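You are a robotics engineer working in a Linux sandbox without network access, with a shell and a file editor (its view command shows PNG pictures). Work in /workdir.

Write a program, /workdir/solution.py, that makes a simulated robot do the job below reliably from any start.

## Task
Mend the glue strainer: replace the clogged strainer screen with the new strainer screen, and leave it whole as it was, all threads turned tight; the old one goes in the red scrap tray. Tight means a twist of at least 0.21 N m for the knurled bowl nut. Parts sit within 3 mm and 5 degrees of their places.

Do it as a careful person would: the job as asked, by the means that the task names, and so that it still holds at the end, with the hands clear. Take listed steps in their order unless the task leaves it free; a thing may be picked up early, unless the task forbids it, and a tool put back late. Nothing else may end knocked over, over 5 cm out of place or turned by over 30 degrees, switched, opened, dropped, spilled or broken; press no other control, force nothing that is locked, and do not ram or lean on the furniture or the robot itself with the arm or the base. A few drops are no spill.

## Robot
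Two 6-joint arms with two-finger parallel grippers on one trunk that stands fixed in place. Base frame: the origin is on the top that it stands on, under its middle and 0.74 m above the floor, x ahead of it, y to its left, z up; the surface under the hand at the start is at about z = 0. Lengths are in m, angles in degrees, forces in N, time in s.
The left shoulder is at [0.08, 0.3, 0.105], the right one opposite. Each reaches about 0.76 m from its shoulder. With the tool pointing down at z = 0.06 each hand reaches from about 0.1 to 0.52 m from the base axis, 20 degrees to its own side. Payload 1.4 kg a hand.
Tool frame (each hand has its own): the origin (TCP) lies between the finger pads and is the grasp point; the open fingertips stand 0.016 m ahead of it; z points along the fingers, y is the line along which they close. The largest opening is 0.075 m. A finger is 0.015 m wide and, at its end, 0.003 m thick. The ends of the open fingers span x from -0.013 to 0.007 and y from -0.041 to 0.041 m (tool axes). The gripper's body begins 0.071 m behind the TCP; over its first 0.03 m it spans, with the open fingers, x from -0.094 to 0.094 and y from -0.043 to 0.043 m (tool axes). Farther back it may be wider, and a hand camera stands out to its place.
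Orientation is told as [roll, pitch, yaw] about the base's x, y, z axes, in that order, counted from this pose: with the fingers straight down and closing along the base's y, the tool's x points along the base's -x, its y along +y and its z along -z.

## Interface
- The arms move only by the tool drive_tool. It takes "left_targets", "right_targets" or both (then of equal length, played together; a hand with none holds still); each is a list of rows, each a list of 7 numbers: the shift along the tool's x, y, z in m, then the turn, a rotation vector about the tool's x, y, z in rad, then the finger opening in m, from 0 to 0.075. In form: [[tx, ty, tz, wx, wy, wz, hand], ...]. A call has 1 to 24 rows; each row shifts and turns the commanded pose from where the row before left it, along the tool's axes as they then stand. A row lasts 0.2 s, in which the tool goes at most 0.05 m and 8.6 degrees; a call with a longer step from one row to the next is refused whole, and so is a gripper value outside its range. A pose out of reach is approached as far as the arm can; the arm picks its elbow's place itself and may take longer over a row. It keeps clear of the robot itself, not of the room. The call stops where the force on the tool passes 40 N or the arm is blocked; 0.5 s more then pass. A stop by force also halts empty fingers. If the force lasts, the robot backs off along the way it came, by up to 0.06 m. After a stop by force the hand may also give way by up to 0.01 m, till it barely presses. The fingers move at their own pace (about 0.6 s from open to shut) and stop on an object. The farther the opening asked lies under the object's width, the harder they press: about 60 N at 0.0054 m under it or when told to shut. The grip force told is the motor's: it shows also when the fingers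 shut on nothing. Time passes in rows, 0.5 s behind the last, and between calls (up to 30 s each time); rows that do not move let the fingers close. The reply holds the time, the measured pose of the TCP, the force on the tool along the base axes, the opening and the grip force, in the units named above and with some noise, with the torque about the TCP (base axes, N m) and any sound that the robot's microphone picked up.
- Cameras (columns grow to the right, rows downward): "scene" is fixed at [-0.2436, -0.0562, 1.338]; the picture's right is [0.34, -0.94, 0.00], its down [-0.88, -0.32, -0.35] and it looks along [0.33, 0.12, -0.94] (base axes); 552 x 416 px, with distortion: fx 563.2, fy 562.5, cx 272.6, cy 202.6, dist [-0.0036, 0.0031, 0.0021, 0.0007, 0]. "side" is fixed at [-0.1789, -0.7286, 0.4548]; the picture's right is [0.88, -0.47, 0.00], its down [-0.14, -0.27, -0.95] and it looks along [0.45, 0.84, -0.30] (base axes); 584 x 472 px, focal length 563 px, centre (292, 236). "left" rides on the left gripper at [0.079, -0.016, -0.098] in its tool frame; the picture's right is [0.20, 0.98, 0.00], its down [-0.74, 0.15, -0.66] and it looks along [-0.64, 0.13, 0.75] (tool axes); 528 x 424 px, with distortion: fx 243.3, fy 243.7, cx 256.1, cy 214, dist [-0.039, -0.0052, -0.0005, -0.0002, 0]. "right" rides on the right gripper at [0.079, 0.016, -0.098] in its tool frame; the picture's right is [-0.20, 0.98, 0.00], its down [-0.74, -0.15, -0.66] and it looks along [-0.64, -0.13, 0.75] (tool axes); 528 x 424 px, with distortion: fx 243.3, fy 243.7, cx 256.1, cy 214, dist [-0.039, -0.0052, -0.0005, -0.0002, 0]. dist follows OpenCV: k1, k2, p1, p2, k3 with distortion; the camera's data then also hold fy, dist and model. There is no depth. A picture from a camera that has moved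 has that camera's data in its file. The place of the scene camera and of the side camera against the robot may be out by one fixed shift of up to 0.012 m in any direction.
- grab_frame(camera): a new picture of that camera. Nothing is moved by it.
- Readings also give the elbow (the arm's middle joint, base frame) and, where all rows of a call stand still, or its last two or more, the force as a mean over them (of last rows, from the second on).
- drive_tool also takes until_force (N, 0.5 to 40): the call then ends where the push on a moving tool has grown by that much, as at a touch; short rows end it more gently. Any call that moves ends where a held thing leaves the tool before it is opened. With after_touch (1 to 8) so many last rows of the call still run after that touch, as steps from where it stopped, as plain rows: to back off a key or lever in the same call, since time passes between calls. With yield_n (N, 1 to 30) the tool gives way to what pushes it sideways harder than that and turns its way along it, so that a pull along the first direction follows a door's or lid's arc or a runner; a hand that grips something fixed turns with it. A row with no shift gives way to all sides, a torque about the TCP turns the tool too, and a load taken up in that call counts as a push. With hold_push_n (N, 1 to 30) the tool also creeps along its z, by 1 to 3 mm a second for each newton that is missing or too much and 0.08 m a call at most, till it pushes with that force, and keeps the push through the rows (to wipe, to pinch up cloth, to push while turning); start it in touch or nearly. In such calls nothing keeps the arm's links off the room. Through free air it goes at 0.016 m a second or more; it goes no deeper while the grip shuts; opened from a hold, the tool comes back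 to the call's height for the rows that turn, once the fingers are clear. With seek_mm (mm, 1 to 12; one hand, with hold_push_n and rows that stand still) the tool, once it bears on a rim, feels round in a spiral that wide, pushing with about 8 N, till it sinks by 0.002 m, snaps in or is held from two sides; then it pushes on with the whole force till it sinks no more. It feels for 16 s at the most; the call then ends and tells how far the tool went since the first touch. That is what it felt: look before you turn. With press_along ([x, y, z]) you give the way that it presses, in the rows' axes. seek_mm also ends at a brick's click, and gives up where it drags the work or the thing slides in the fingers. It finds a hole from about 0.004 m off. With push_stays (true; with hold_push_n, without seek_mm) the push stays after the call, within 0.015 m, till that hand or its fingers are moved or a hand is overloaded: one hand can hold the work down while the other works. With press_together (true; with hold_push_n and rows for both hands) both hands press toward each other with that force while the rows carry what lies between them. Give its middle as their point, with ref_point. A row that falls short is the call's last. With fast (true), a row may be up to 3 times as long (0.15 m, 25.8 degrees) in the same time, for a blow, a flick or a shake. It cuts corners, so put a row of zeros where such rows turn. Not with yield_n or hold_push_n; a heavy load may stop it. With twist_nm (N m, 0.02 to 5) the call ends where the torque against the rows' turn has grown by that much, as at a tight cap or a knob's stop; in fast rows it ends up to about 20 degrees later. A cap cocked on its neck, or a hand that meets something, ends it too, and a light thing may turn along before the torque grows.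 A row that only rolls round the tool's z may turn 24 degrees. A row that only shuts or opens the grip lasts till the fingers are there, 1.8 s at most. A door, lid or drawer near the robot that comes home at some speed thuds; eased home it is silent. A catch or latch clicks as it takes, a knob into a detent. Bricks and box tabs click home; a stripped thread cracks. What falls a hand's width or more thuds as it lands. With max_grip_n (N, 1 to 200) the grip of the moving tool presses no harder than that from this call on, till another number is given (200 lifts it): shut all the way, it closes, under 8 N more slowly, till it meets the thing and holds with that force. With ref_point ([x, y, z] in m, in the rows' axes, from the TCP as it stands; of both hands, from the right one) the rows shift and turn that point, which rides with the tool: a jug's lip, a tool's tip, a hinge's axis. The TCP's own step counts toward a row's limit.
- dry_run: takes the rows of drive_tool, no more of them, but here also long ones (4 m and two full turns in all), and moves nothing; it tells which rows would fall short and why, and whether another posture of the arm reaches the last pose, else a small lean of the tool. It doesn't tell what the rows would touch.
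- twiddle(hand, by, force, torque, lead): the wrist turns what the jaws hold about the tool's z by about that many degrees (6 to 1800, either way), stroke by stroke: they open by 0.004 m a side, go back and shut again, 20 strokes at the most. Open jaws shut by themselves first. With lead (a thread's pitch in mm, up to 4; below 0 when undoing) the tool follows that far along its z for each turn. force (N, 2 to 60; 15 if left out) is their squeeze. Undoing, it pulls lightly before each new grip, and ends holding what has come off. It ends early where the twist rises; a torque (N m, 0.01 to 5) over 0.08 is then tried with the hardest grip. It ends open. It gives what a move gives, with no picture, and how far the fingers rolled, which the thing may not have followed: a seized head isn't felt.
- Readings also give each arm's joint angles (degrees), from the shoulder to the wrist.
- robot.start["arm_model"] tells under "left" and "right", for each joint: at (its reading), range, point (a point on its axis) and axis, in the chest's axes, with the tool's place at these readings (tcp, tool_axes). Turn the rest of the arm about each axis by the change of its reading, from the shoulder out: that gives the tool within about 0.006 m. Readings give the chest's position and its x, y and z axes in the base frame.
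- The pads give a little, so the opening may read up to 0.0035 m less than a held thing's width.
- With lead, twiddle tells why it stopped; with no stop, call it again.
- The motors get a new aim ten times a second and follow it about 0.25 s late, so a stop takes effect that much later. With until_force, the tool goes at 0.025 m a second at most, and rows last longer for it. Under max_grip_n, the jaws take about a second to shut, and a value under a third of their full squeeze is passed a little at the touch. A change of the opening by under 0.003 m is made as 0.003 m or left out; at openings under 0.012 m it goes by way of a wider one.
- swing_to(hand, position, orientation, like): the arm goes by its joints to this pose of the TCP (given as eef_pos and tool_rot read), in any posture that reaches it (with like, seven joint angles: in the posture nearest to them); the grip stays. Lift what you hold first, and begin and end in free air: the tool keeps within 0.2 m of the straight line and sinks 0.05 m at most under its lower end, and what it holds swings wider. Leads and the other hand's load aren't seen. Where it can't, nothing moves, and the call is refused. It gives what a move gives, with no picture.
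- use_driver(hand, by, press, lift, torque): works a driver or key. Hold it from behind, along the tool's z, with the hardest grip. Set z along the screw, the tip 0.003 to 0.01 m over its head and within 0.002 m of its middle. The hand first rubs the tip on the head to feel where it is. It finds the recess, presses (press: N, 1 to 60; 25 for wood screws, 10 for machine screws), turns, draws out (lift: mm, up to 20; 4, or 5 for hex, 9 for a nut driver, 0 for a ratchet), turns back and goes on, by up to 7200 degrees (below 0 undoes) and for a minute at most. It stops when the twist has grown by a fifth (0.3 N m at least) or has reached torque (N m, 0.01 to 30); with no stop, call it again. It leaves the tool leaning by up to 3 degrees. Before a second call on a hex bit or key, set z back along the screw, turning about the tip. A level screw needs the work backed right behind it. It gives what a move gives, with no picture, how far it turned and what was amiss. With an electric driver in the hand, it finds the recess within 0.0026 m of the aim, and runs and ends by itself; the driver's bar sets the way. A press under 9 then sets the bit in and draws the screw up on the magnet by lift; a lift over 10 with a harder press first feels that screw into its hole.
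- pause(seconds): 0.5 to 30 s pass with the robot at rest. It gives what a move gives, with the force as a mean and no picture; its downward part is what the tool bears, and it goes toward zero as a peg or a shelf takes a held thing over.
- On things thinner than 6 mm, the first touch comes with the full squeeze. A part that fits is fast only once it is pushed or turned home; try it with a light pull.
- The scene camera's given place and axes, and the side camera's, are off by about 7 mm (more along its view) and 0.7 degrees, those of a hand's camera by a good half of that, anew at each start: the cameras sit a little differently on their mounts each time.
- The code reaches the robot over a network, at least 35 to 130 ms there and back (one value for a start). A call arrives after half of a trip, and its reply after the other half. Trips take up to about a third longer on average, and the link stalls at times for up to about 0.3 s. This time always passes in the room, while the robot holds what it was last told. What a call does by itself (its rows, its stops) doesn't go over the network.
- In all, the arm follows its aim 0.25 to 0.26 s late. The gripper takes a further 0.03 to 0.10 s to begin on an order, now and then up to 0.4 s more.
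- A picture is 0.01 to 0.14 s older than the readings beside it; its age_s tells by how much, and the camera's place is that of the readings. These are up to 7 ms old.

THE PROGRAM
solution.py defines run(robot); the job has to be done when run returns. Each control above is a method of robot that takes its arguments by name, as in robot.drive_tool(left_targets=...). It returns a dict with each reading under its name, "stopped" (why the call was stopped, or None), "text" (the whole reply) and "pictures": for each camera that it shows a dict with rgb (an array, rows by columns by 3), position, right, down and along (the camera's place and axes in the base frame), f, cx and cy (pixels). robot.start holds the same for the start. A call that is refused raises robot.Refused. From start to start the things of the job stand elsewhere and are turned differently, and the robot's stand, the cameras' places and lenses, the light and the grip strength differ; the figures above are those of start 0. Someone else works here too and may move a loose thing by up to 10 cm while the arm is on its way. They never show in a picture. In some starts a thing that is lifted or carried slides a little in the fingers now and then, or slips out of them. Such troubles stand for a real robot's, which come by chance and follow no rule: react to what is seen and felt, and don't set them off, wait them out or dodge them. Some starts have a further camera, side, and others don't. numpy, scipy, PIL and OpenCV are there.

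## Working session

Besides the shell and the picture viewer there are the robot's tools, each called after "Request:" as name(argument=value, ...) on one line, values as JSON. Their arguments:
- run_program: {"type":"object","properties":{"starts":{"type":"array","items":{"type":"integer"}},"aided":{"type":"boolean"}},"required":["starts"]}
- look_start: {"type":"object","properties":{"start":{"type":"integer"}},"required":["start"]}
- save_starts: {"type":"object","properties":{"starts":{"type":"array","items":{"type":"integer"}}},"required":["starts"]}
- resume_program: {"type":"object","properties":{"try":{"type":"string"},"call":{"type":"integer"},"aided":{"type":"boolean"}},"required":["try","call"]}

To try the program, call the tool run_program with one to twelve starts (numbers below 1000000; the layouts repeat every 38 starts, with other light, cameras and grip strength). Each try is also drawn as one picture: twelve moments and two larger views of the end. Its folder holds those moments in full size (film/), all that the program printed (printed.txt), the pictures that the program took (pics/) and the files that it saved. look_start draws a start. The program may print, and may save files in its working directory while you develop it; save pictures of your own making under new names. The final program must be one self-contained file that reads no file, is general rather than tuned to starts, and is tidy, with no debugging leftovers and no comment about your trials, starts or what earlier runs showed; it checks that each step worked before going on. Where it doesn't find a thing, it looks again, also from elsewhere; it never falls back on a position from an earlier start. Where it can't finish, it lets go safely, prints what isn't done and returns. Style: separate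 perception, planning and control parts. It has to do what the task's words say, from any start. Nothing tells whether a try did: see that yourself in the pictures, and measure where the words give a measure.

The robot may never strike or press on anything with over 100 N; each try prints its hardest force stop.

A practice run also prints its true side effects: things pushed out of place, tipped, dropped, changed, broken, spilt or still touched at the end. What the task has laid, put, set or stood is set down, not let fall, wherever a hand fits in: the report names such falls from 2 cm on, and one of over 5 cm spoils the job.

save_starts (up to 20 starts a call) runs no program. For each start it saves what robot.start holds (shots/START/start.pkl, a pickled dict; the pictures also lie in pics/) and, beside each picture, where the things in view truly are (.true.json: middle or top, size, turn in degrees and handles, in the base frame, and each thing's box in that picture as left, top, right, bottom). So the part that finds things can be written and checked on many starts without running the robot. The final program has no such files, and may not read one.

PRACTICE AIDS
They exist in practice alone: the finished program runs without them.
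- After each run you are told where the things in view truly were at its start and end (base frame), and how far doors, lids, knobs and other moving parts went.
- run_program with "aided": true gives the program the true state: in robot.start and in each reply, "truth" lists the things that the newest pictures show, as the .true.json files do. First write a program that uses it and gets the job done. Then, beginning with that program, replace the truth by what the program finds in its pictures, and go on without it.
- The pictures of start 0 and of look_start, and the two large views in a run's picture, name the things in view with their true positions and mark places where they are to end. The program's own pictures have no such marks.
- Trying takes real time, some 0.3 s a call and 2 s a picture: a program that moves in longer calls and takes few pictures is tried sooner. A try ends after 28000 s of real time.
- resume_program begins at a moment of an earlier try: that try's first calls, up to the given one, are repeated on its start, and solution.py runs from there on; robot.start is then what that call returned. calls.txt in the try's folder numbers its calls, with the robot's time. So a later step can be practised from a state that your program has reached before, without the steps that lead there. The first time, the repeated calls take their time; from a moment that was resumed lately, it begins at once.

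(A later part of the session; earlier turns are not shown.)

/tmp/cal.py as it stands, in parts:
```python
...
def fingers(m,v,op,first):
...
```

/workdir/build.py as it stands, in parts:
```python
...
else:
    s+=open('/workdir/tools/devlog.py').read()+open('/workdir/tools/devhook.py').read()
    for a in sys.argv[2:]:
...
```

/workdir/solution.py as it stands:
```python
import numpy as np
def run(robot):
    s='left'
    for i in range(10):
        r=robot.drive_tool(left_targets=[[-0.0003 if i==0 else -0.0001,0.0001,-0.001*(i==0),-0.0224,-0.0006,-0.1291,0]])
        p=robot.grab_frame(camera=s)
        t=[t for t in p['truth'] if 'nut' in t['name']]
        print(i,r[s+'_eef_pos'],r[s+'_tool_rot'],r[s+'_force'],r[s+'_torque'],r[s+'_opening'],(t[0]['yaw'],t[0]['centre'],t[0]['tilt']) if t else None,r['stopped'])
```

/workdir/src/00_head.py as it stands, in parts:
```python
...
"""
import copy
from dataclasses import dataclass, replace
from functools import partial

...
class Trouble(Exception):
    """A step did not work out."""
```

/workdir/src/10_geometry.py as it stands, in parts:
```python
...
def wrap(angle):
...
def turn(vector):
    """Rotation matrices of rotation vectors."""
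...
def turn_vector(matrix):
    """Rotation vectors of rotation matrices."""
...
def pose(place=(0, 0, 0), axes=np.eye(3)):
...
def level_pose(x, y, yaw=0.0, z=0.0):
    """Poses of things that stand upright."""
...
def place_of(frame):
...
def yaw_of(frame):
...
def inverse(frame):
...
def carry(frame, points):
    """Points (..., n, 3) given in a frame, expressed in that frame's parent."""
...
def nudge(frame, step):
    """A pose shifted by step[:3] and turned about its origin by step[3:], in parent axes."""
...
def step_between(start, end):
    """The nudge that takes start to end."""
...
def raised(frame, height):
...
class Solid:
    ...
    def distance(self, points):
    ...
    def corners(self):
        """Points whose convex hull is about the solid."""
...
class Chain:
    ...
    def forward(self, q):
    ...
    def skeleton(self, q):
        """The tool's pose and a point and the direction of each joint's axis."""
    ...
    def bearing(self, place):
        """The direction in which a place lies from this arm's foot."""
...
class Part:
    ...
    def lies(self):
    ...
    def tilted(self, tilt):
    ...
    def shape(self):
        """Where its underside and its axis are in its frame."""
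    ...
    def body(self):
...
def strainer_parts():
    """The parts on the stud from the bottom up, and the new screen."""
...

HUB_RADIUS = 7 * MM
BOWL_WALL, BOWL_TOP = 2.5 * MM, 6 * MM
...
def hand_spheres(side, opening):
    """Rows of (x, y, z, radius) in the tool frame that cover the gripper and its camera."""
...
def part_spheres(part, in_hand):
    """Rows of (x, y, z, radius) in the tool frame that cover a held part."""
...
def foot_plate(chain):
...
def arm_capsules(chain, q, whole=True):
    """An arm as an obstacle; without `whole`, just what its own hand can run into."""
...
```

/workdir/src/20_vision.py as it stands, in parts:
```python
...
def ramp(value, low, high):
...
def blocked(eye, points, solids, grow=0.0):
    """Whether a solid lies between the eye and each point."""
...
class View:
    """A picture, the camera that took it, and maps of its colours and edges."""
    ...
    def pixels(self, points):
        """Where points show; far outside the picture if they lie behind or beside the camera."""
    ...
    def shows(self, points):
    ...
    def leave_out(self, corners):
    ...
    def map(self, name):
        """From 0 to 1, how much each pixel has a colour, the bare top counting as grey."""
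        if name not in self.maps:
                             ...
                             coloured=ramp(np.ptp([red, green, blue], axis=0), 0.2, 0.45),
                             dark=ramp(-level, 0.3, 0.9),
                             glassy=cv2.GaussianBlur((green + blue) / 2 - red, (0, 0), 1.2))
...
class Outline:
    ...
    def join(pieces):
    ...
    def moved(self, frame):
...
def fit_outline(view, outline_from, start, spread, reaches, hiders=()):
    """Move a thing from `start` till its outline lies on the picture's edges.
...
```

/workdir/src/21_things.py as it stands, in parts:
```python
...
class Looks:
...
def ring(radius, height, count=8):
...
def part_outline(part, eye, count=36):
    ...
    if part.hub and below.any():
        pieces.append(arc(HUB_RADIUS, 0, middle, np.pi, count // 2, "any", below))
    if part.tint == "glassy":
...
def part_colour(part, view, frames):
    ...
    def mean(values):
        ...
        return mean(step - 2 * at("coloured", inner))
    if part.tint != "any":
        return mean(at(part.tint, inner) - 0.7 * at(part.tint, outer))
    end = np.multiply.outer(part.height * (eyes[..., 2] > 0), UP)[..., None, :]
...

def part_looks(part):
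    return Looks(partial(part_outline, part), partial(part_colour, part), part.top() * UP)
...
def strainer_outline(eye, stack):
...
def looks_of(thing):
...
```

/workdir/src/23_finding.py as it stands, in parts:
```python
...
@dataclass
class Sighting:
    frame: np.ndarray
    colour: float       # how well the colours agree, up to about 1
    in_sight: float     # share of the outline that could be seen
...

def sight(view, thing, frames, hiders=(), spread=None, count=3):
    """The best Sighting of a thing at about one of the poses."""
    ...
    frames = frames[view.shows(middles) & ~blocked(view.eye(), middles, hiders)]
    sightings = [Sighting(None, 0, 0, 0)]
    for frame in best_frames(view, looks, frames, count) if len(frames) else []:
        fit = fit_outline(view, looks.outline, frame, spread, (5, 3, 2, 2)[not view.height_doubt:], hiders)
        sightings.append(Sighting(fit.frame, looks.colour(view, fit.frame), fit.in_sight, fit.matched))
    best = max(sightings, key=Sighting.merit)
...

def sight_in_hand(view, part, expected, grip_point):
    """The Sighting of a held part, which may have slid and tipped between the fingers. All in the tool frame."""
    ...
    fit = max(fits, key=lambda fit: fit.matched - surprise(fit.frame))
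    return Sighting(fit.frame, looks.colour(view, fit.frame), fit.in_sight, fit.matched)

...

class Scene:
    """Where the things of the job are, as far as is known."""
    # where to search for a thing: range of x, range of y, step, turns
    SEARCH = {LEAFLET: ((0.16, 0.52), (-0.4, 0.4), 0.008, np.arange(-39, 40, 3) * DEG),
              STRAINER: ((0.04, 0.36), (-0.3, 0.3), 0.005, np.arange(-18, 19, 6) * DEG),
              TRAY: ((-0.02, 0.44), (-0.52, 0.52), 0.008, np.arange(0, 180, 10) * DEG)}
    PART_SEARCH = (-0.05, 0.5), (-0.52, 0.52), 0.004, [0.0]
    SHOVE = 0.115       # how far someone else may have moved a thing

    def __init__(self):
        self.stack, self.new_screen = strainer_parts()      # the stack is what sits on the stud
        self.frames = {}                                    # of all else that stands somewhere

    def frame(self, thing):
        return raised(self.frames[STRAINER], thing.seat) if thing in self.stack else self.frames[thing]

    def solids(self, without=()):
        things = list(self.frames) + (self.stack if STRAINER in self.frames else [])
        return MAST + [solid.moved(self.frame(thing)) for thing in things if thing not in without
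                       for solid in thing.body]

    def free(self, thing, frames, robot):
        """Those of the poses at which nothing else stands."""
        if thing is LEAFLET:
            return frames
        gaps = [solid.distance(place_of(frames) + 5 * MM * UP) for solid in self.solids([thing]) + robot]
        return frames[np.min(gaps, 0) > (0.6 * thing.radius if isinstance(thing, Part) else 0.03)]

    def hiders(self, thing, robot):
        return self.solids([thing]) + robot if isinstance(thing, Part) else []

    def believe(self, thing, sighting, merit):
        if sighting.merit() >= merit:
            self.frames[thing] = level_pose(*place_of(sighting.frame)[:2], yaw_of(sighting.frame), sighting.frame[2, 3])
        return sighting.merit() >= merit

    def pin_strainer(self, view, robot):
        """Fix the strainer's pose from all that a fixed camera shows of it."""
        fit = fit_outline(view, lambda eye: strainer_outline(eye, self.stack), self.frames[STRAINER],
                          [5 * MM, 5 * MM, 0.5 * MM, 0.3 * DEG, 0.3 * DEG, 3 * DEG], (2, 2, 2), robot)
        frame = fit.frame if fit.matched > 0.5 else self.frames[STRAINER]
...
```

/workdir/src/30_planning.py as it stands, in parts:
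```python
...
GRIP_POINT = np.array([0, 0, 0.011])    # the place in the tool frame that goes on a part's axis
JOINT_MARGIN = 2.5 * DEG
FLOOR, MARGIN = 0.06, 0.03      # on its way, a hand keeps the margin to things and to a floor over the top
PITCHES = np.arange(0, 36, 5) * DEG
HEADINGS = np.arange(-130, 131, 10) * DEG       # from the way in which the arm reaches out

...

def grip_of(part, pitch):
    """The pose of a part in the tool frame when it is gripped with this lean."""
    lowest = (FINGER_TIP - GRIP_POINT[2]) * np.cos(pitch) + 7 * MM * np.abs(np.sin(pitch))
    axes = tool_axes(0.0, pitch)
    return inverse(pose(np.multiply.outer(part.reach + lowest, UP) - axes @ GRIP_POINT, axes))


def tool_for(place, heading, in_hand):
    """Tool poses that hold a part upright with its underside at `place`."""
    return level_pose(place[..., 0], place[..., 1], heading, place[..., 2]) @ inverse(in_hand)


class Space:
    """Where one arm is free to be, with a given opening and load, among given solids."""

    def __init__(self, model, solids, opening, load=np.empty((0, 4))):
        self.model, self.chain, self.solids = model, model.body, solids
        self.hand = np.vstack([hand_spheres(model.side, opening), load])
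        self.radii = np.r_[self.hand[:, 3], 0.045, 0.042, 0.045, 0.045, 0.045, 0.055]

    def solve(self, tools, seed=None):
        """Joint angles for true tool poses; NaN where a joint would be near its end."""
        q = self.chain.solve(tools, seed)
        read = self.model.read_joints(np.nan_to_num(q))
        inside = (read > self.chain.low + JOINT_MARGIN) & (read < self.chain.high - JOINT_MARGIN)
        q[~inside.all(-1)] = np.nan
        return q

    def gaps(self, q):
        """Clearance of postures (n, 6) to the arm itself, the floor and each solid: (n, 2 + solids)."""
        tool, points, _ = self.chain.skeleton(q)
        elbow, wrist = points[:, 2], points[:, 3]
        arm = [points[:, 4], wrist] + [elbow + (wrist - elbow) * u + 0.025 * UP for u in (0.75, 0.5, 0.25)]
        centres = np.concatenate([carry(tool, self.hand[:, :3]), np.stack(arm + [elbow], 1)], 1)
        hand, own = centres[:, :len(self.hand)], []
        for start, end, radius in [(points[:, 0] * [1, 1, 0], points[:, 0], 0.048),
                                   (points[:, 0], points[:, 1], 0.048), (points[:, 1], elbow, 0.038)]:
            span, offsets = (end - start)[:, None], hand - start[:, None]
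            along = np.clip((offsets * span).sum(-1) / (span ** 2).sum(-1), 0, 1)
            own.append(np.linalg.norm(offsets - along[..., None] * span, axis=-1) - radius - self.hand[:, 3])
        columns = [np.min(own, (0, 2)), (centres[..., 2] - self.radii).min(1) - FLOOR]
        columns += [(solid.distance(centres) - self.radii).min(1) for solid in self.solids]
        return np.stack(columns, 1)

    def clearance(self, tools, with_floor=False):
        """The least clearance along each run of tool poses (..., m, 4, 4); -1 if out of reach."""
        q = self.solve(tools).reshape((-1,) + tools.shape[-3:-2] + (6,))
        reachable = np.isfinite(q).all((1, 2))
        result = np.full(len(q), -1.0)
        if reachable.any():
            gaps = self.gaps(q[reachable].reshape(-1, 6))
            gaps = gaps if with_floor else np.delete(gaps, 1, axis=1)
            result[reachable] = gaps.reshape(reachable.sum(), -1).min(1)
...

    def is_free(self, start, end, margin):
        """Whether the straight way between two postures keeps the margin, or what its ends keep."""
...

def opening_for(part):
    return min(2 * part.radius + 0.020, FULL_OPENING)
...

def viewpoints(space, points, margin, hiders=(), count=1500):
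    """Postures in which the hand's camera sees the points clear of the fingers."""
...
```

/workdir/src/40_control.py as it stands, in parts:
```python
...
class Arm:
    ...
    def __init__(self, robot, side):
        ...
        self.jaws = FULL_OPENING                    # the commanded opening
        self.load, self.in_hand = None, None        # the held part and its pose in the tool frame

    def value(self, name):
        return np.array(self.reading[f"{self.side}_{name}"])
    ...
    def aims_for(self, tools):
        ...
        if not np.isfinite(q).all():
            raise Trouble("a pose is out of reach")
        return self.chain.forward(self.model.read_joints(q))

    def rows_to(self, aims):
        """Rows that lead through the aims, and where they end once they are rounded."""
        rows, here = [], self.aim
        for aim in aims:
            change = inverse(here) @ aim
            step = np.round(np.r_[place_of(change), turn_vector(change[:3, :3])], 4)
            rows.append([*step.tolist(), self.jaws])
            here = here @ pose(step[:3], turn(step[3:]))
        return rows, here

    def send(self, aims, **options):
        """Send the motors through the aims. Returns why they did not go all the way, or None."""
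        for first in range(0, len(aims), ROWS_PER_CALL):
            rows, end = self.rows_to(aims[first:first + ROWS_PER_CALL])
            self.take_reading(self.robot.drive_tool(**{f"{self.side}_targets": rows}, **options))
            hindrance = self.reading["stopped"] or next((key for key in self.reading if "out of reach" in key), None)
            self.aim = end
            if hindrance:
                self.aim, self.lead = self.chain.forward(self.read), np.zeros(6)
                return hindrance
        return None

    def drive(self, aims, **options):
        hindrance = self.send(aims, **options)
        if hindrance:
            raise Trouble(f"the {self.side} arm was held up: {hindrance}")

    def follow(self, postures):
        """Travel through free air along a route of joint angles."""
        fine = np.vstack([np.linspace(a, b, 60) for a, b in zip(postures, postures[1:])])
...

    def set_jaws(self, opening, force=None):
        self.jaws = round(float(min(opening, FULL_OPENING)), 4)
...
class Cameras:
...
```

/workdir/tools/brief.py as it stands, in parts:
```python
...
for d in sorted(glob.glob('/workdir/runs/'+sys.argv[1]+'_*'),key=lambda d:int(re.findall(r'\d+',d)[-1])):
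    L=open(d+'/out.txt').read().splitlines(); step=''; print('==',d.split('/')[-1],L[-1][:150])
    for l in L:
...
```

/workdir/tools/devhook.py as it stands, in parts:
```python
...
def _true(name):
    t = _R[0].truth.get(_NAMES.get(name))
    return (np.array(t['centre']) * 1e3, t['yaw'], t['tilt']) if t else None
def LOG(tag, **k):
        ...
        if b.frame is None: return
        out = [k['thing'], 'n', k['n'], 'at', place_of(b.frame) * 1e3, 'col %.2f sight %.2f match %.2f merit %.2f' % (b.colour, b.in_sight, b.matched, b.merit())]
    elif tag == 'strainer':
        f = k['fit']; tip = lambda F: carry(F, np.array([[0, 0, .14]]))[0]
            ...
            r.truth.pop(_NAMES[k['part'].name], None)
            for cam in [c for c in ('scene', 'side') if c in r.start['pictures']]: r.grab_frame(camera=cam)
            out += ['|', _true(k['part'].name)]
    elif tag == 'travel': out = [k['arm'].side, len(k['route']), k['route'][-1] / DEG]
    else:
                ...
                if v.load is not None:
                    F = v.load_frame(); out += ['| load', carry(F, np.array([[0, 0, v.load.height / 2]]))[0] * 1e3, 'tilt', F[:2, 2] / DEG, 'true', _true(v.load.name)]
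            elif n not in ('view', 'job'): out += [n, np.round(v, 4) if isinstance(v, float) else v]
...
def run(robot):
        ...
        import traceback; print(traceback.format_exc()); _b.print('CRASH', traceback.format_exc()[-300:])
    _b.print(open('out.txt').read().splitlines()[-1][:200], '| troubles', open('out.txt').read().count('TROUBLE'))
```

View /workdir/view/m.png

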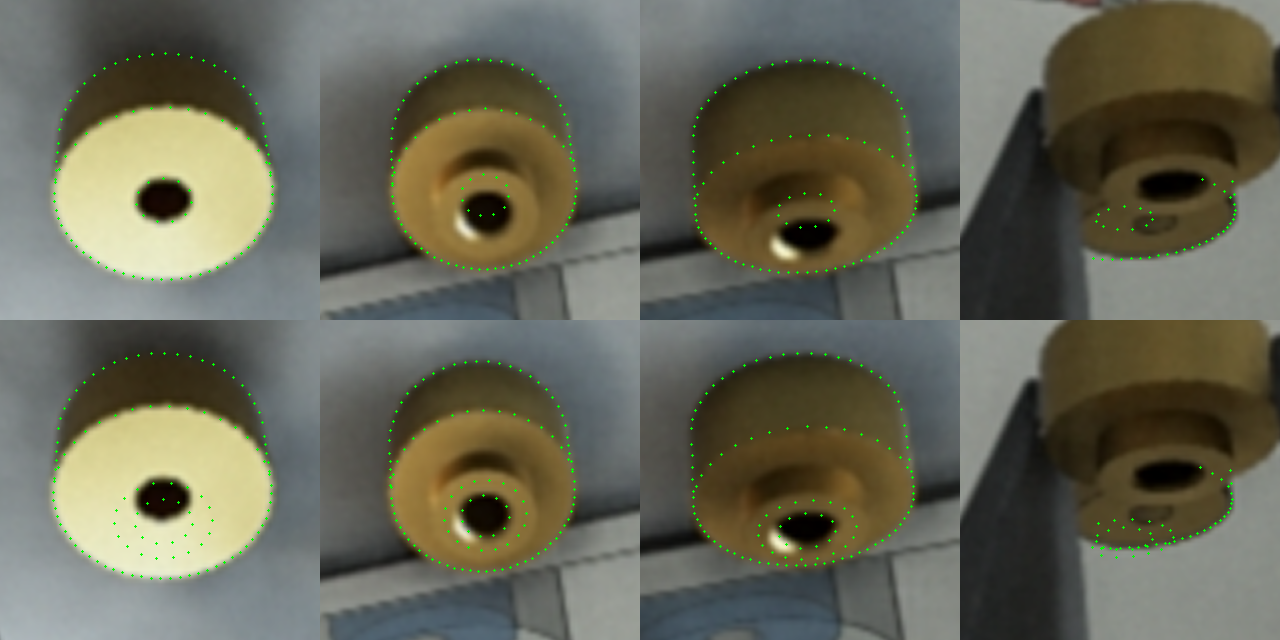

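```bash
cd /workdir && cat > /tmp/e4.py <<'E'
import sys; sys.path.insert(0,'/workdir/tools')
from ed import *
sub('10','HUB_RADIUS = 7 * MM','HUB_RADIUS = 8.3 * MM')
sub('21','arc(HUB_RADIUS, 0, middle, np.pi, count // 2, "any", below)','arc(HUB_RADIUS, 0, middle, np.pi, count // 4, "any", 0.5 * below)')
sub('20','''dark=ramp(-level, 0.3, 0.9),''','''level=level,''')
sub('20','''"""From 0 to 1, how much each pixel has a colour, the bare top counting as grey."""''','''"""How much each pixel has a colour, or how light it is; the bare top counts as grey."""''')
between('21','''    if part.tint != "any":
        return mean(''','def part_looks','''    tinted = -mean(at("coloured", inner)) if part.tint == "any" else mean(at(part.tint, inner) - 0.7 * at(part.tint, outer))
    if part.tint in ("red", "blue"):
        return tinted
    end = np.multiply.outer(part.height * (eyes[..., 2] > 0), UP)[..., None, :]
    hole, wall = (at("level", view.pixels(carry(frames, ring(radius, 0) + end))).mean(-1)
                  for radius in (part.hole / 2, part.hole + 2 * MM))
    dark_hole = ramp(wall - hole, 0.1, 0.9) * (np.abs(eyes[..., 2] - part.height / 2) > part.height / 2)
    return tinted + 0.7 * dark_hole if part.tint == "any" else 0.75 * tinted + 0.35 * dark_hole


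''')
# ---- finding
sub('23','''class Sighting:
    frame: np.ndarray''','''class Sighting:
    thing: object       # tilted as it was seen, if it is a part
    frame: np.ndarray''')
sub('23','[Sighting(None, 0, 0, 0)]','[Sighting(thing, None, 0, 0, 0)]')
sub('23','sightings.append(Sighting(fit.frame,','sightings.append(Sighting(thing, fit.frame,')
sub('23','return Sighting(fit.frame, looks','return Sighting(part, fit.frame, looks')
between('23','def sight(view','def sight_in_hand','''def in_view(view, thing, frames, hiders):
    middles = carry(frames, looks_of(thing).middle[None])[..., 0, :]
    return view.shows(middles) & ~blocked(view.eye(), middles, hiders)


def sight(view, thing, frames, hiders=(), count=3):
    """The best Sighting of a thing at about one of the poses."""
    looks, lean = looks_of(thing), 0.3 * DEG + view.height_doubt / 0.2
    spread = [5 * MM, 5 * MM, 0.5 * MM + view.height_doubt, lean, lean, 5 * DEG]
    frames = frames[in_view(view, thing, frames, hiders)]
    sightings = [Sighting(thing, None, 0, 0, 0)]
    for frame in best_frames(view, looks, frames, count) if len(frames) else []:
        fit = fit_outline(view, looks.outline, frame, spread, (5, 3, 2, 2)[not view.height_doubt:], hiders)
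        sightings.append(Sighting(thing, fit.frame, looks.colour(view, fit.frame), fit.in_sight, fit.matched))
    best = max(sightings, key=Sighting.merit)
    LOG('sight', thing=thing.name, n=len(frames), best=best)
    return best


''')
between('23','class Scene:',None,'''class Scene:
    """Where the things of the job are, as far as is known."""
    # where to search for a thing: range of x, range of y, step, turns
    SEARCH = {LEAFLET: ((0.16, 0.52), (-0.4, 0.4), 0.008, np.arange(-39, 40, 3) * DEG),
              STRAINER: ((0.04, 0.36), (-0.3, 0.3), 0.005, np.arange(-18, 19, 6) * DEG),
              TRAY: ((-0.02, 0.44), (-0.52, 0.52), 0.008, np.arange(0, 180, 10) * DEG)}
    SHOVE = 0.115       # how far someone else may have moved a thing

    def __init__(self):
        self.stack, self.new_screen = strainer_parts()      # the stack is what sits on the stud
        self.frames = {}                                    # of all else that stands somewhere
        self.fallen = set()                                 # parts that may rest any way up

    def frame(self, thing):
        return raised(self.frames[STRAINER], thing.seat) if thing in self.stack else self.frames[thing]

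    def solids(self, without=()):
        things = list(self.frames) + (self.stack if STRAINER in self.frames else [])
        return MAST + [solid.moved(self.frame(thing)) for thing in things if thing not in without
                       for solid in thing.body]

    def lose(self, part):
        self.frames.pop(part, None)
        self.fallen.add(part)

    def in_tray(self, part):
        local = place_of(inverse(self.frames[TRAY]) @ self.frames[part])
        return bool((np.abs(local[:2]) < np.subtract(TRAY_HALF, 0.01)).all())

    def guesses(self, thing):
        """The ways in which a thing may rest."""
        if thing not in self.fallen:
            return [thing]
        return [thing.tilted(tilt) for tilt in (STANDING, LYING, FLIPPED, -LYING)[:4 if thing.one_way else 2]]

    def search_area(self, thing):
        if not isinstance(thing, Part):
            return self.SEARCH[thing]
        return (-0.08, 0.55), (-0.6, 0.6), *((0.006, np.arange(0, 180, 15) * DEG) if thing.lies() else (0.004, [0.0]))

    def free(self, thing, frames, robot):
        """Those of the poses at which nothing else stands."""
        if thing is LEAFLET:
            return frames
        gaps = [solid.distance(place_of(frames) + 12 * MM * UP) for solid in self.solids([thing]) + robot]
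        return frames[np.min(gaps, 0) > (4 * MM if isinstance(thing, Part) else 0.03)]

    def hiders(self, thing, robot):
        return self.solids([thing]) + robot if isinstance(thing, Part) else []

    def best_sighting(self, view, thing, robot, frames_for, count=3):
        hiders = self.hiders(thing, robot)
        return max((sight(view, guess, frames_for(guess), hiders, count) for guess in self.guesses(thing)),
                   key=Sighting.merit)

    def believe(self, thing, sighting, merit):
        if sighting.merit() < merit:
            return False
        x, y, z = place_of(sighting.frame)
        self.frames[thing] = level_pose(x, y, yaw_of(sighting.frame), z)
        if thing in self.fallen:
            thing.tilt = sighting.thing.tilt
        return True

    def pin_strainer(self, view, robot):
        """Fix the strainer's pose from all that a fixed camera shows of it."""
        fit = fit_outline(view, lambda eye: strainer_outline(eye, self.stack), self.frames[STRAINER],
                          [5 * MM, 5 * MM, 0.5 * MM, 0.3 * DEG, 0.3 * DEG, 3 * DEG], (2, 2, 2), robot)
        frame = fit.frame if fit.matched > 0.5 else self.frames[STRAINER]
        self.frames[STRAINER] = level_pose(*frame[:2, 3], yaw_of(frame))

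    def search(self, view, thing, robot):
        """Look for a thing all over the top."""
        sighting = self.best_sighting(view, thing, robot, count=5,
                                      frames_for=lambda guess: self.free(thing, grid(*self.search_area(guess)), robot))
        return self.believe(thing, sighting, 1.1 if isinstance(thing, Part) else 0.7)

    def hides(self, view, thing, robot):
        """Whether a picture cannot show a thing where it is taken to be."""
        return not in_view(view, thing, self.frames[thing], self.hiders(thing, robot))

    def track(self, view, thing, robot):
        """Look for a thing where it was, and else where someone may have put it. Returns whether it shows."""
        was = self.frames[thing]

        def near(guess):
            yaws = np.arange(-4, 5, 4) * DEG
            if isinstance(guess, Part):
                yaws = 2 * yaws if guess.lies() and thing.lies() else self.search_area(guess)[3]
            frames = grid_round(was, 12 * MM, 2 * MM, yaws)
            return np.concatenate([raised(frames, height * view.height_doubt) for height in (-1.5, 0, 1.5)])

        def far(guess):
            return self.free(thing, grid_round(was, self.SHOVE, *self.search_area(guess)[2:]), robot)

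        there = self.best_sighting(view, thing, robot, near)
        if self.believe(thing, there, 1.1):
            return True
        elsewhere = self.best_sighting(view, thing, robot, far)
        return self.believe(thing, elsewhere, max(1.2, there.merit() + 0.3)) or self.believe(thing, there, 0.8)
''')
# ---- planning
sub('30','''PITCHES = np.arange(0, 36, 5) * DEG
HEADINGS = np.arange(-130, 131, 10) * DEG       # from the way in which the arm reaches out''',
'''ENOUGH, AMPLE = 3 * MM, 20 * MM     # room to work in
PITCHES = np.arange(-50, 51, 5) * DEG
STUD_PITCHES = (-1 * DEG, 36 * DEG)     # between these the hand's camera sees the stud below
HEADINGS = np.arange(-130, 131, 10) * DEG       # from the way in which the arm reaches out''')
between('30','def grip_of(part, pitch):','def tool_for(','''def grip_of(part, pitch):
    """The pose of a part's frame in the tool frame when it is gripped with this lean."""
    axes = tool_axes(0.0, pitch)
    if part.lies():
        point = carry(part.shape(), np.outer([part.reach + 8.5 * MM], UP))[0]
    else:
        point = (part.reach + (FINGER_TIP - GRIP_POINT[2]) * np.cos(pitch) + 7 * MM * abs(np.sin(pitch))) * UP
    return inverse(pose(point - axes @ GRIP_POINT, axes))


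def pitch_of(in_hand):
    """The hand's lean when it holds a part's frame level."""
    return np.arctan2(in_hand[2, 0], -in_hand[2, 2])


def tip_height(in_hand):
    """How high the fingertips are in a held part's frame."""
    return carry(inverse(in_hand), np.outer([FINGER_TIP], UP))[0, 2]


def retilted(part, in_hand, tilt):
    """The pose of a held part's frame in the tool frame, if the part is to be put down with another tilt."""
    return in_hand @ part.shape() @ inverse(part.tilted(tilt).shape())


def righter_tilts(part, in_hand):
    """The tilts, nearer to standing, with which the hand can put down the part that it holds."""
    tilts = [STANDING] if part.lies() else [LYING, -LYING] if part.tilt == FLIPPED else []
    return [tilt for tilt in tilts if abs(pitch_of(retilted(part, in_hand, tilt))) < PITCHES[-1] + 4 * DEG]


def ways_to_grip(part, frame, bearing):
    """The headings from which a part can be gripped, each with the tilt that it has as seen that way."""
    if not part.lies():
        return [(part.tilt, bearing + HEADINGS)]
    ends = yaw_of(frame) + np.array([0, np.pi])
    return [(part.tilt, ends[:1 if part.one_way else 2]), (-part.tilt, ends[1 if part.one_way else 0:])]


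''')
sub('30','"""Tool poses that hold a part upright with its underside at `place`."""','"""Tool poses that hold a part with its frame at `place`."""')
between('30','class Space:','    def is_free(','''class Space:
    """Where one arm is free to be, with a given opening and load, among given solids."""

    def __init__(self, model, solids, opening, load=np.empty((0, 4))):
        self.model, self.chain, self.solids = model, model.body, solids
        own = hand_spheres(model.side, opening)
        self.hand, self.bulk = np.vstack([own, load]), np.flatnonzero(own[:, 2] < -15 * MM)
        self.radii = np.r_[self.hand[:, 3], 0.045, 0.042, 0.045, 0.045, 0.045, 0.055]

    def slack(self, q):
        """How far the joints are from their ends."""
        read = self.model.read_joints(np.nan_to_num(q))
        return np.minimum(read - self.chain.low, self.chain.high - read).min(-1) - JOINT_MARGIN

    def solve(self, tools, seed=None):
        """Joint angles for true tool poses; NaN where a joint would be near its end."""
        q = self.chain.solve(tools, seed)
        q[self.slack(q) < 0] = np.nan
        return q

    def gaps(self, q):
        """Clearance of postures (n, 6) to the floor, the arm itself and each solid: (n, 2 + solids)."""
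        tool, points, _ = self.chain.skeleton(q)
        elbow, wrist = points[:, 2], points[:, 3]
        arm = [points[:, 4], wrist] + [elbow + (wrist - elbow) * u + 0.025 * UP for u in (0.75, 0.5, 0.25)]
        centres = np.concatenate([carry(tool, self.hand[:, :3]), np.stack(arm + [elbow], 1)], 1)
        hand, own = centres[:, :len(self.hand)], []
        for start, end, radius in [(points[:, 0] * [1, 1, 0], points[:, 0], 0.048),
                                   (points[:, 0], points[:, 1], 0.048), (points[:, 1], elbow, 0.038)]:
            span, offsets = (end - start)[:, None], hand - start[:, None]
            along = np.clip((offsets * span).sum(-1) / (span ** 2).sum(-1), 0, 1)
            own.append(np.linalg.norm(offsets - along[..., None] * span, axis=-1) - radius - self.hand[:, 3])
        columns = [(centres[..., 2] - self.radii).min(1) - FLOOR, np.min(own, (0, 2))]
        columns += [(solid.distance(centres) - self.radii).min(1) for solid in self.solids]
        return np.stack(columns, 1)

    def room(self, tools):
        """The least room along each run of tool poses (..., m, 4, 4), with the fingers free to touch the top.

        Joints near their ends count as little room, a pose out of reach as -1.
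        """
        q = self.solve(tools).reshape((-1,) + tools.shape[-3:-2] + (6,))
        reachable = np.isfinite(q).all((1, 2))
        result = np.full(len(q), -1.0)
        if reachable.any():
            q, bulk = q[reachable].reshape(-1, 6), self.hand[self.bulk]
            over_top = (carry(self.chain.forward(q), bulk[:, :3])[..., 2] - bulk[:, 3]).min(1)
            stretch = q[:, 2] - STRETCHED
            gaps = [self.gaps(q)[:, 1:].min(1), 2 * over_top, ENOUGH + 0.2 * self.slack(q), ENOUGH + 0.05 * stretch]
            result[reachable] = np.min(gaps, 0).reshape(reachable.sum(), -1).min(1)
        return result.reshape(tools.shape[:-3])

''')
sub('30','JOINT_MARGIN = 2.5 * DEG','JOINT_MARGIN, STRETCHED = 2.5 * DEG, 20 * DEG     # the latter is an angle of the elbow')
between('30','def opening_for(part):',None,'''def opening_for(part, play=10 * MM):
    return min(2 * (part.radius + play), FULL_OPENING)


def hover_height(on_stud):
    """The height of a held part's frame before it goes down, or after it has come up."""
    return STUD_TOP + 12 * MM if on_stud else FLOOR + MARGIN


def clear_height(part, in_hand):
    """How far the open hand rises from its grip on a part till it is clear of the part and the floor."""
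    return max(FLOOR + MARGIN, part.top() + 0.025) - tip_height(in_hand)


def upright_runs(places, headings, in_hand, top):
    """Tool poses (..., 3) that take a held part from places straight up to the height `top`."""
    rises = np.multiply.outer(top - places[..., 2], [0, 0.35, 1])
    return tool_for(places[..., None, :] + rises[..., None] * UP, headings[..., None], in_hand)


def best_headings(space, places, in_hand, top, headings):
    """For each place (n, 3), that of its headings (n, m) with most room to work there, and that room."""
    room = space.room(upright_runs(places[:, None], headings, in_hand, top))
    askew = wrap(headings - space.chain.bearing(places)[:, None])
    best = np.arange(len(places)), (np.minimum(room, MARGIN) - 0.2 * np.clip(room, ENOUGH, AMPLE) * askew ** 2).argmax(1)
    return headings[best], room[best]


def parking_place(space, part, in_hand, goal, next_foot):
    """Where a held part can wait: (place, heading), clear of all else and handy for the arm that takes it on.

    A part that lies is put across the way in which the arm reaches out: then the hand can lean to either end.
    """
    places = place_of(grid((0.10, 0.44), (-0.44, 0.44), 0.015))
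    away, onward = (np.linalg.norm(places[:, :2] - foot, axis=1) for foot in (space.chain.base, next_foot))
    gaps = np.min([solid.distance(places + height * UP) for solid in space.solids for height in (0.01, 0.06)], 0)
    gaps -= np.hypot(part.radius, part.height / 2 * part.lies())
    merit = (np.minimum(gaps, 0.07 if part.tilt == STANDING else 0.12) - 0.08 * np.linalg.norm(places - goal, axis=1)
             - np.maximum(onward - 0.39, 0) - np.maximum(0.19 - onward, 0))
    merit[(away < 0.19) | (away > 0.43) | (gaps < 0.015)] = -np.inf
    order = np.argsort(-merit)[:np.isfinite(merit).sum()]
    turns = np.array([-100, -80, 80, 100]) * DEG if part.lies() else HEADINGS[1::3]
    for some in np.array_split(order, len(order) // 200 + 1) if len(order) else []:
        headings = space.chain.bearing(places[some])[:, None] + turns
        headings, room = best_headings(space, places[some], in_hand, hover_height(False), headings)
        best = (merit[some] + 3 * np.minimum(room, MARGIN)).argmax()
        if room[best] > 2 * ENOUGH:
            return places[some[best]], headings[best]
    return None


def stroke_headings(space, stud, nut, in_hand, middle):
    """The range of headings round `middle` in which the hand can turn the nut."""
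    angles = middle + np.arange(-36, 37) * 5 * DEG
    runs = upright_runs(stud + nut.seat * UP, angles, in_hand, nut.seat + THREAD_PITCH * THREAD_TURNS + 4 * MM)
    q = space.solve(runs)
    free = np.isfinite(q).all((1, 2)) & (space.gaps(np.nan_to_num(q[:, 0]))[:, 1:].min(1) > 15 * MM)
    low, high = (int(np.argmin(np.r_[side, False])) for side in (free[35::-1], free[37:]))
    while low + high > 36:
        low, high = (low - 1, high) if low > high else (low, high - 1)
    return angles[36 - low], angles[36 + high]


def viewpoints(space, points, margin, hiders=(), count=6000):
    """Postures in which the hand's camera sees the points clear of the fingers."""
    random = np.random.default_rng(0)
    places = np.c_[points[0, :2] + random.normal(0, 0.07, (count, 2)), random.uniform(0.11, 0.27, count)]
    headings = space.chain.bearing(places) + random.uniform(-100, 100, count) * DEG
    tools = pose(places, tool_axes(headings, random.uniform(0, 35, count) * DEG))
    cameras = tools @ space.model.true_mount()
    local = carry(inverse(cameras), points)
    right, down = local[..., 0] / local[..., 2], local[..., 1] / local[..., 2]
    framed = ((local[..., 2] > 0) & (np.abs(right) < 0.6) & (down > -0.72) & (down < -0.1)).all(1)
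    chosen = [i for i in np.flatnonzero(framed)[:1000] if not blocked(place_of(cameras[i]), points, hiders).any()]
    q = space.solve(tools[chosen]) if chosen else np.empty((0, 6))
    q = q[np.isfinite(q).all(1)]
    gaps = space.gaps(q) if len(q) else np.empty((0, 3))
    return q[(gaps[:, :2].min(1) > MARGIN) & (gaps[:, 2:].min(1) > margin)]


def resting_posture(space):
    """A posture high up and out to the arm's own side."""
    bearings = np.arange(30, 91, 10) * DEG * np.sign(space.chain.base[1])
    places = np.c_[space.chain.base + 0.24 * np.c_[np.cos(bearings), np.sin(bearings)], 0 * bearings + 0.18]
    q = space.chain.solve(pose(places, tool_axes(bearings, 20 * DEG)))
    room = np.minimum(space.gaps(q)[:, 2:].min(1), 0.09)
    return q[(room - 0.01 * np.abs(np.abs(bearings) - 60 * DEG)).argmax()]
''')
# ---- control
between('40','    def rows_to(self, aims):','    def drive(self','''    def rows_to(self, aims):
        """Rows, none too long, that lead through the aims; with each, where it ends once it is rounded."""
        here = self.aim
        for aim in aims:
            whole = step_between(here, aim)
            count = int(max(np.linalg.norm(whole[:3]) / 0.045, np.linalg.norm(whole[3:]) / (8.4 * DEG))) + 1
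            for goal in nudge(here, np.outer(np.arange(1, count + 1) / count, whole)):
                change = inverse(here) @ goal
                step = np.round(np.r_[place_of(change), turn_vector(change[:3, :3])], 4)
                here = here @ pose(step[:3], turn(step[3:]))
                yield [*step.tolist(), self.jaws], here

    def send(self, aims, **options):
        """Send the motors through the aims. Returns why they did not go all the way, or None."""
        rows, ends = zip(*self.rows_to(aims))
        for first in range(0, len(rows), ROWS_PER_CALL):
            call = slice(first, first + ROWS_PER_CALL)
            try:
                self.take_reading(self.robot.drive_tool(**{f"{self.side}_targets": list(rows[call])}, **options))
            except self.robot.Refused as refusal:
                return str(refusal)
            hindrance = self.reading["stopped"] or next((key for key in self.reading if "out of reach" in key), None)
            self.aim = ends[call][-1]
            if hindrance:
                self.aim, self.lead = self.chain.forward(self.read), np.zeros(6)
                return hindrance
        return None

''')
sub('40','''    def set_jaws(''','''    def twist(self, angle):
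        """Turn the command about the upright. Returns the torque that the hand then feels about it."""
        self.drive([nudge(self.aim, [0, 0, 0, 0, 0, angle])] * 3)
        return self.value("torque")[2]

    def set_jaws(''')
sub('40','''        self.load, self.in_hand = None, None        # the held part and its pose in the tool frame
''','''        self.load, self.in_hand = None, None        # the held part and its pose in the tool frame
        self.at_rest = self.read                    # its posture while the other arm works
''')
E
python /tmp/e4.py; cat > src/50_task.py <<'E'
# ======================================================================================
# Task
# ======================================================================================

ASIDE, SCRAP, STUD_SEAT = "aside", "into the tray", "onto the stud"
ATTEMPTS = 10
PRESS = 5 * MM          # how far the command goes beyond a seat; the soft joints make a few newtons of it
TRIAL_SHIFTS = np.array([(0, 0), (-2, 0), (2, 0), (0, 2), (0, -2), (-4, 0), (4, 0)]) * MM    # along and across the hand
TWIST_STOP, TWIST_PROOF = 0.35, 0.40        # N m; well over what the nut needs, since the joints' friction shows in them


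@dataclass
class Grip:
    """A way to take a part."""
    arm: Arm
    tilt: float
    in_hand: np.ndarray
    heading: float
    opening: float
    room: float


class Job:
    def __init__(self, robot):
        self.robot, self.scene = robot, Scene()
        self.arms = [Arm(robot, side) for side in SIDES]    # the one nearer the strainer comes first, once known
        self.cameras = Cameras(robot, self.arms)
        self.at_work = None         # the arm that is not resting
        self.way_back = None        # the pose straight above its hand while that is down among things
        self.calibrated = []
        self.old_screen, *_, self.nut = self.scene.stack
        self.turns_out = 0.0        # how far the nut has been turned off its seat
        self.setbacks = 0           # in the present step; they make it try other grips
        self.random = np.random.default_rng(0)

    # ---- getting about

    def stud(self):
        return place_of(self.scene.frames[STRAINER])

    def other(self, arm):
        return self.arms[1 - self.arms.index(arm)]

    def nearest_arm(self, place):
        return min(self.arms, key=lambda arm: np.linalg.norm(place[:2] - arm.chain.base))

    def robot_solids(self, viewer=None):
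        return [solid for arm in self.arms
                for solid in arm_capsules(arm.model.body, arm.joints(), arm is not viewer) + [foot_plate(arm.chain)]]

    def space(self, arm, opening, without=(), load=np.empty((0, 4))):
        """Where the arm is free to be while the other one rests."""
        other = self.other(arm)
        solids = arm_capsules(other.model.body, other.at_rest) + [foot_plate(each.chain) for each in self.arms]
        return Space(arm.model, self.scene.solids(without) + solids, opening, load)

    def free_space(self, arm):
        if arm.load is None:
            return self.space(arm, arm.opening())
        return self.space(arm, arm.opening(), load=part_spheres(arm.load, arm.in_hand))

    def travel(self, arm, goal):
        """Go round everything to a posture or a tool pose."""
        space = self.free_space(arm)
        goal = space.chain.solve(goal) if goal.ndim == 2 else goal
        if not np.isfinite(goal).all():
            raise Trouble("a pose is out of reach")
        for margin in (MARGIN, MARGIN / 2, MARGIN / 4):
            route = space.route(arm.joints(), goal, margin)
            if route is not None:
                LOG('travel', arm=arm, route=route, margin=margin)
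                return arm.follow(route)
        raise Trouble("there is no free way")

    def come_over(self, arm, tool):
        self.travel(arm, tool)
        self.way_back = tool

    def back_out(self, arm, pace=0.012):
        """Go back up the way the hand came, as far as the arm reaches."""
        if self.way_back is None:
            return
        tools = nudge(arm.tool(), np.outer(np.linspace(1, 0.1, 10), step_between(arm.tool(), self.way_back)))
        space = self.free_space(arm)
        q = space.chain.solve(tools, arm.joints())
        tools = tools[np.isfinite(q).all(1) & (space.slack(q) > -2 * DEG)]
        if len(tools):
            arm.slide(tools[0], pace)
        self.way_back = None

    def rest(self, arm):
        posture = resting_posture(self.free_space(arm))
        self.travel(arm, posture)
        arm.at_rest = posture

    def employ(self, arm):
        """Make this the arm at work, with the other one resting."""
        other = self.other(arm)
        if self.at_work is arm:
            other.wake(arm.reading)
        if self.at_work is other or place_of(other.tool())[2] < 0.15:
            self.rest(other)
            arm.wake(other.reading)
        self.at_work = arm

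    # ---- looking

    def survey(self):
        """Find the things in the first pictures, and again with both arms out of the way."""
        scene, pictures = self.scene, self.robot.start["pictures"]
        views = [self.cameras.fixed(name, pictures[name]) for name in self.cameras.fixed_names]
        self.search(LEAFLET, views + [View(pictures[side]) for side in SIDES])
        self.search(STRAINER, views)
        for arm in self.arms:
            arm.wake(self.other(arm).reading)
            self.rest(arm)
        self.at_work = self.arms[-1]
        views = [self.cameras.fixed(name) for name in self.cameras.fixed_names]
        for thing in (LEAFLET, STRAINER, TRAY, scene.new_screen):
            self.search(thing, views)
        if STRAINER not in scene.frames:
            self.find(STRAINER)
        scene.pin_strainer(views[0], self.robot_solids())
        for arm in self.arms:
            arm.model.anchor = scene.frames[STRAINER]
        self.arms = [self.nearest_arm(self.stud()), self.other(self.nearest_arm(self.stud()))]
        self.calibrate(self.arms[0])
        for thing in (TRAY, scene.new_screen):
            if thing not in scene.frames:
                self.find(thing)

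    def search(self, thing, views):
        """Whether one of the pictures shows the thing anywhere."""
        robot = self.robot_solids()
        for view in views:
            if self.scene.search(view, thing, robot):
                self.scene.track(view, thing, robot)
                return True
        return False

    def calibrate(self, arm):
        """Learn how the arm truly stands, from its camera's view of its fingers and of the strainer."""
        self.employ(arm)
        if arm in self.calibrated:
            return
        points = self.stud() + np.outer([0.0, 0.15], UP)
        tried, good = [], 0
        while good < 6:
            if len(tried) == 12:
                raise Trouble(f"the {arm.side} hand's camera does not make out the strainer")
            self.travel(arm, self.viewpoint(arm, points, MARGIN if good else 0.05, tried))
            for opening in () if tried else (FULL_OPENING, 0.045, 0.025, FULL_OPENING):
                arm.set_jaws(opening)
                learn_fingers(arm.model, self.cameras.bare(arm), arm.opening())
            tried.append(arm.joints())
            good += learn_strainer(arm.model, self.cameras.hand(arm), arm.read, self.scene.stack)
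        self.calibrated.append(arm)

    def viewpoint(self, arm, points, margin, tried=(), hiders=()):
        """A posture from which the hand sees the points: a near one, or one unlike those tried."""
        for share in (1, 0.7):
            postures = viewpoints(self.free_space(arm), points, share * margin, hiders)
            if len(postures):
                effort = np.linalg.norm(postures - arm.joints(), axis=1)
                novelty = np.linalg.norm(postures[:, None] - tried, axis=2).min(1) if tried else 0
                LOG('viewpoints', n=len(postures))
                return postures[(novelty - 0.2 * effort).argmax()]
        raise Trouble("there is no place to look from")

    def loose_things(self):
        return [thing for thing in self.scene.frames if thing is not STRAINER]

    def watch(self):
        """See from the scene camera whether someone has moved something."""
        view, robot = self.cameras.fixed("scene"), self.robot_solids()
        for thing in self.loose_things():
            was = self.scene.frames[thing]
            if thing not in self.scene.fallen:
                self.scene.track(view, thing, robot)
            if np.linalg.norm(place_of(self.scene.frames[thing]) - place_of(was)) < 10 * MM:
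                self.scene.frames[thing] = was

    def look(self, arm, at_stud=False):
        """Take a picture with the hand; learn from it how the load sits and where the stud is."""
        view = self.cameras.hand(arm)
        if arm.load is not None:
            self.check_load(arm, view)
        if at_stud:
            learn_strainer(arm.model, view, arm.read, self.scene.stack)
        LOG('look', arm=arm, view=view, job=self)
        return view

    def check_load(self, arm, view):
        if not arm.holds(arm.load):
            raise Trouble(f"the {arm.load.name} has slipped out of the fingers")
        camera, view.frame = view.frame, arm.model.true_mount()
        sighting = sight_in_hand(view, arm.load, arm.in_hand, GRIP_POINT)
        LOG('held', before=arm.in_hand, best=sighting)
        if sighting.matched > 0.5:
            arm.in_hand = sighting.frame
        view.leave_out(arm.load.body[0].moved(arm.in_hand).corners())
        view.frame = camera

    def look_down(self, arm):
        """Bring up to date where the things round the hand are. Returns those seen, and those missed."""
        view, robot, below = self.look(arm), self.robot_solids(arm), place_of(arm.tool()) * [1, 1, 0]
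        near = [thing for thing in self.loose_things() if thing is not LEAFLET
                and np.linalg.norm(place_of(self.scene.frames[thing]) - below) < 0.2]
        seen = [thing for thing in near if self.scene.track(view, thing, robot)]
        return seen, [thing for thing in near if thing not in seen and not self.scene.hides(view, thing, robot)]

    def look_at(self, arm, spot):
        """Take a picture of a spot on the top with the hand."""
        self.employ(arm)
        margin = MARGIN if arm in self.calibrated else 0.05
        self.travel(arm, self.viewpoint(arm, spot[None], margin, hiders=self.scene.solids(self.scene.fallen)))
        return self.look(arm)

    def find(self, thing):
        """Look for a thing everywhere, with the fixed cameras and with the hands."""
        self.scene.frames.pop(thing, None)
        was = place_of(self.at_work.tool()) * [1, 1, 0]
        spots = place_of(grid((0.0, 0.45), (-0.5, 0.51), 0.05))
        spots = spots[np.min([solid.distance(spots) for solid in self.scene.solids()], 0) > 0.02]
        while not self.search(thing, [self.cameras.fixed("scene")]):
            if not len(spots):
                raise Trouble(f"the {thing.name} is nowhere to be seen")
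            spot = spots[np.linalg.norm(spots - was, axis=1).argmin()]
            spots = spots[np.linalg.norm(spots - spot, axis=1) > 0.1]
            near_enough = self.at_work.load is not None or np.linalg.norm(spot[:2] - self.at_work.chain.base) < 0.42
            arm = self.at_work if near_enough else self.nearest_arm(spot)
            with suppress(Trouble):
                if self.scene.search(self.look_at(arm, spot), thing, self.robot_solids(arm)):
                    return

    def inspect(self, part):
        """See from near by how a fallen part rests."""
        spot = place_of(self.scene.frames[part]) + part.top() * UP
        arm = self.arms[0] if np.linalg.norm(spot[:2] - self.arms[0].chain.base) < 0.42 else self.nearest_arm(spot)
        self.calibrate(arm)
        if not self.scene.track(self.look_at(arm, spot), part, self.robot_solids(arm)):
            self.scene.lose(part)
            raise Trouble(f"the {part.name} is not where it seemed to be")
        self.scene.fallen.remove(part)

    # ---- taking hold

    def goal_place(self, part, goal):
        if goal is SCRAP:
            return place_of(self.scene.frames[TRAY]) + TRAY_FLOOR * UP
        return self.stud() + part.seat * UP

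    def work_space(self, arm, part, on_stud, opening=None):
        """Where the hand is free to be while it takes a part or puts it down."""
        return self.space(arm, opening or opening_for(part), [part] + self.scene.stack * on_stud)

    def heading_at(self, arm, part, in_hand, goal):
        """The best heading for putting a part at its goal, and the room that it leaves."""
        place, on_stud = self.goal_place(part, goal)[None], goal is STUD_SEAT
        if on_stud and (part.tilt != STANDING or not STUD_PITCHES[0] - 4 * DEG < pitch_of(in_hand) < STUD_PITCHES[1] + 4 * DEG):
            return 0.0, -1.0
        headings, room = best_headings(self.work_space(arm, part, on_stud), place, in_hand, hover_height(on_stud),
                                       arm.chain.bearing(place)[:, None] + HEADINGS)
        return headings[0], room[0]

    def grips(self, part, play):
        """For each arm and lean, the grip on a part that leaves most room."""
        frame, on_stud, opening = self.scene.frame(part), part in self.scene.stack, opening_for(part, play)
        pitches = PITCHES[(PITCHES > STUD_PITCHES[0]) & (PITCHES < STUD_PITCHES[1])] if on_stud else PITCHES
        for arm in self.arms:
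            space, place = self.work_space(arm, part, on_stud, opening), place_of(frame)
            for tilt, headings in ways_to_grip(part, frame, arm.chain.bearing(place)):
                for in_hand in (grip_of(part.tilted(tilt), pitch) for pitch in pitches):
                    heading, room = best_headings(space, place[None], in_hand, hover_height(on_stud), headings[None])
                    yield Grip(arm, tilt, in_hand, heading[0], opening, room[0])

    def choose_grip(self, part, goal):
        """A grip with room to take the part; if there is one, such that it also gets the part on toward its goal."""
        def merit(grip):
            held, room = part.tilted(grip.tilt), grip.room
            onward = AMPLE if goal is ASIDE else self.heading_at(grip.arm, held, grip.in_hand, goal)[1]
            if onward < ENOUGH:
                onward = AMPLE if goal is STUD_SEAT and righter_tilts(held, grip.in_hand) else None
            worth = min(room, AMPLE) - 0.04 if onward is None else min(room, onward, AMPLE)
            return (worth - 0.02 * abs(pitch_of(grip.in_hand) - part.pitch) * (onward is None or part.tilt == STANDING)
                    - 0.008 * (grip.arm is not self.arms[0]) + self.random.normal() * min(self.setbacks, 3) * 2 * MM)

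        for play, room in ((10 * MM, 2 * ENOUGH), (6 * MM, ENOUGH), (4 * MM, -ENOUGH)):
            grips = [grip for grip in self.grips(part, play) if grip.room > room]
            if grips:
                grip = max(grips, key=merit)
                LOG('grip', part=part.name, side=grip.arm.side, room=grip.room, play=play, tilt=grip.tilt / DEG, pitch=pitch_of(grip.in_hand) / DEG, heading=wrap(grip.heading - grip.arm.chain.bearing(place_of(self.scene.frame(part)))) / DEG)
                return grip
        raise Trouble(f"there is no room to take the {part.name}")

    def take(self, part, goal):
        """Take a part off the stud or up from the top."""
        self.watch()
        if part not in self.scene.stack and part not in self.scene.frames:
            self.find(part)
        if part in self.scene.fallen:
            self.inspect(part)
        grip = self.choose_grip(part, goal)
        self.calibrate(grip.arm)
        grip.arm.set_jaws(grip.opening)
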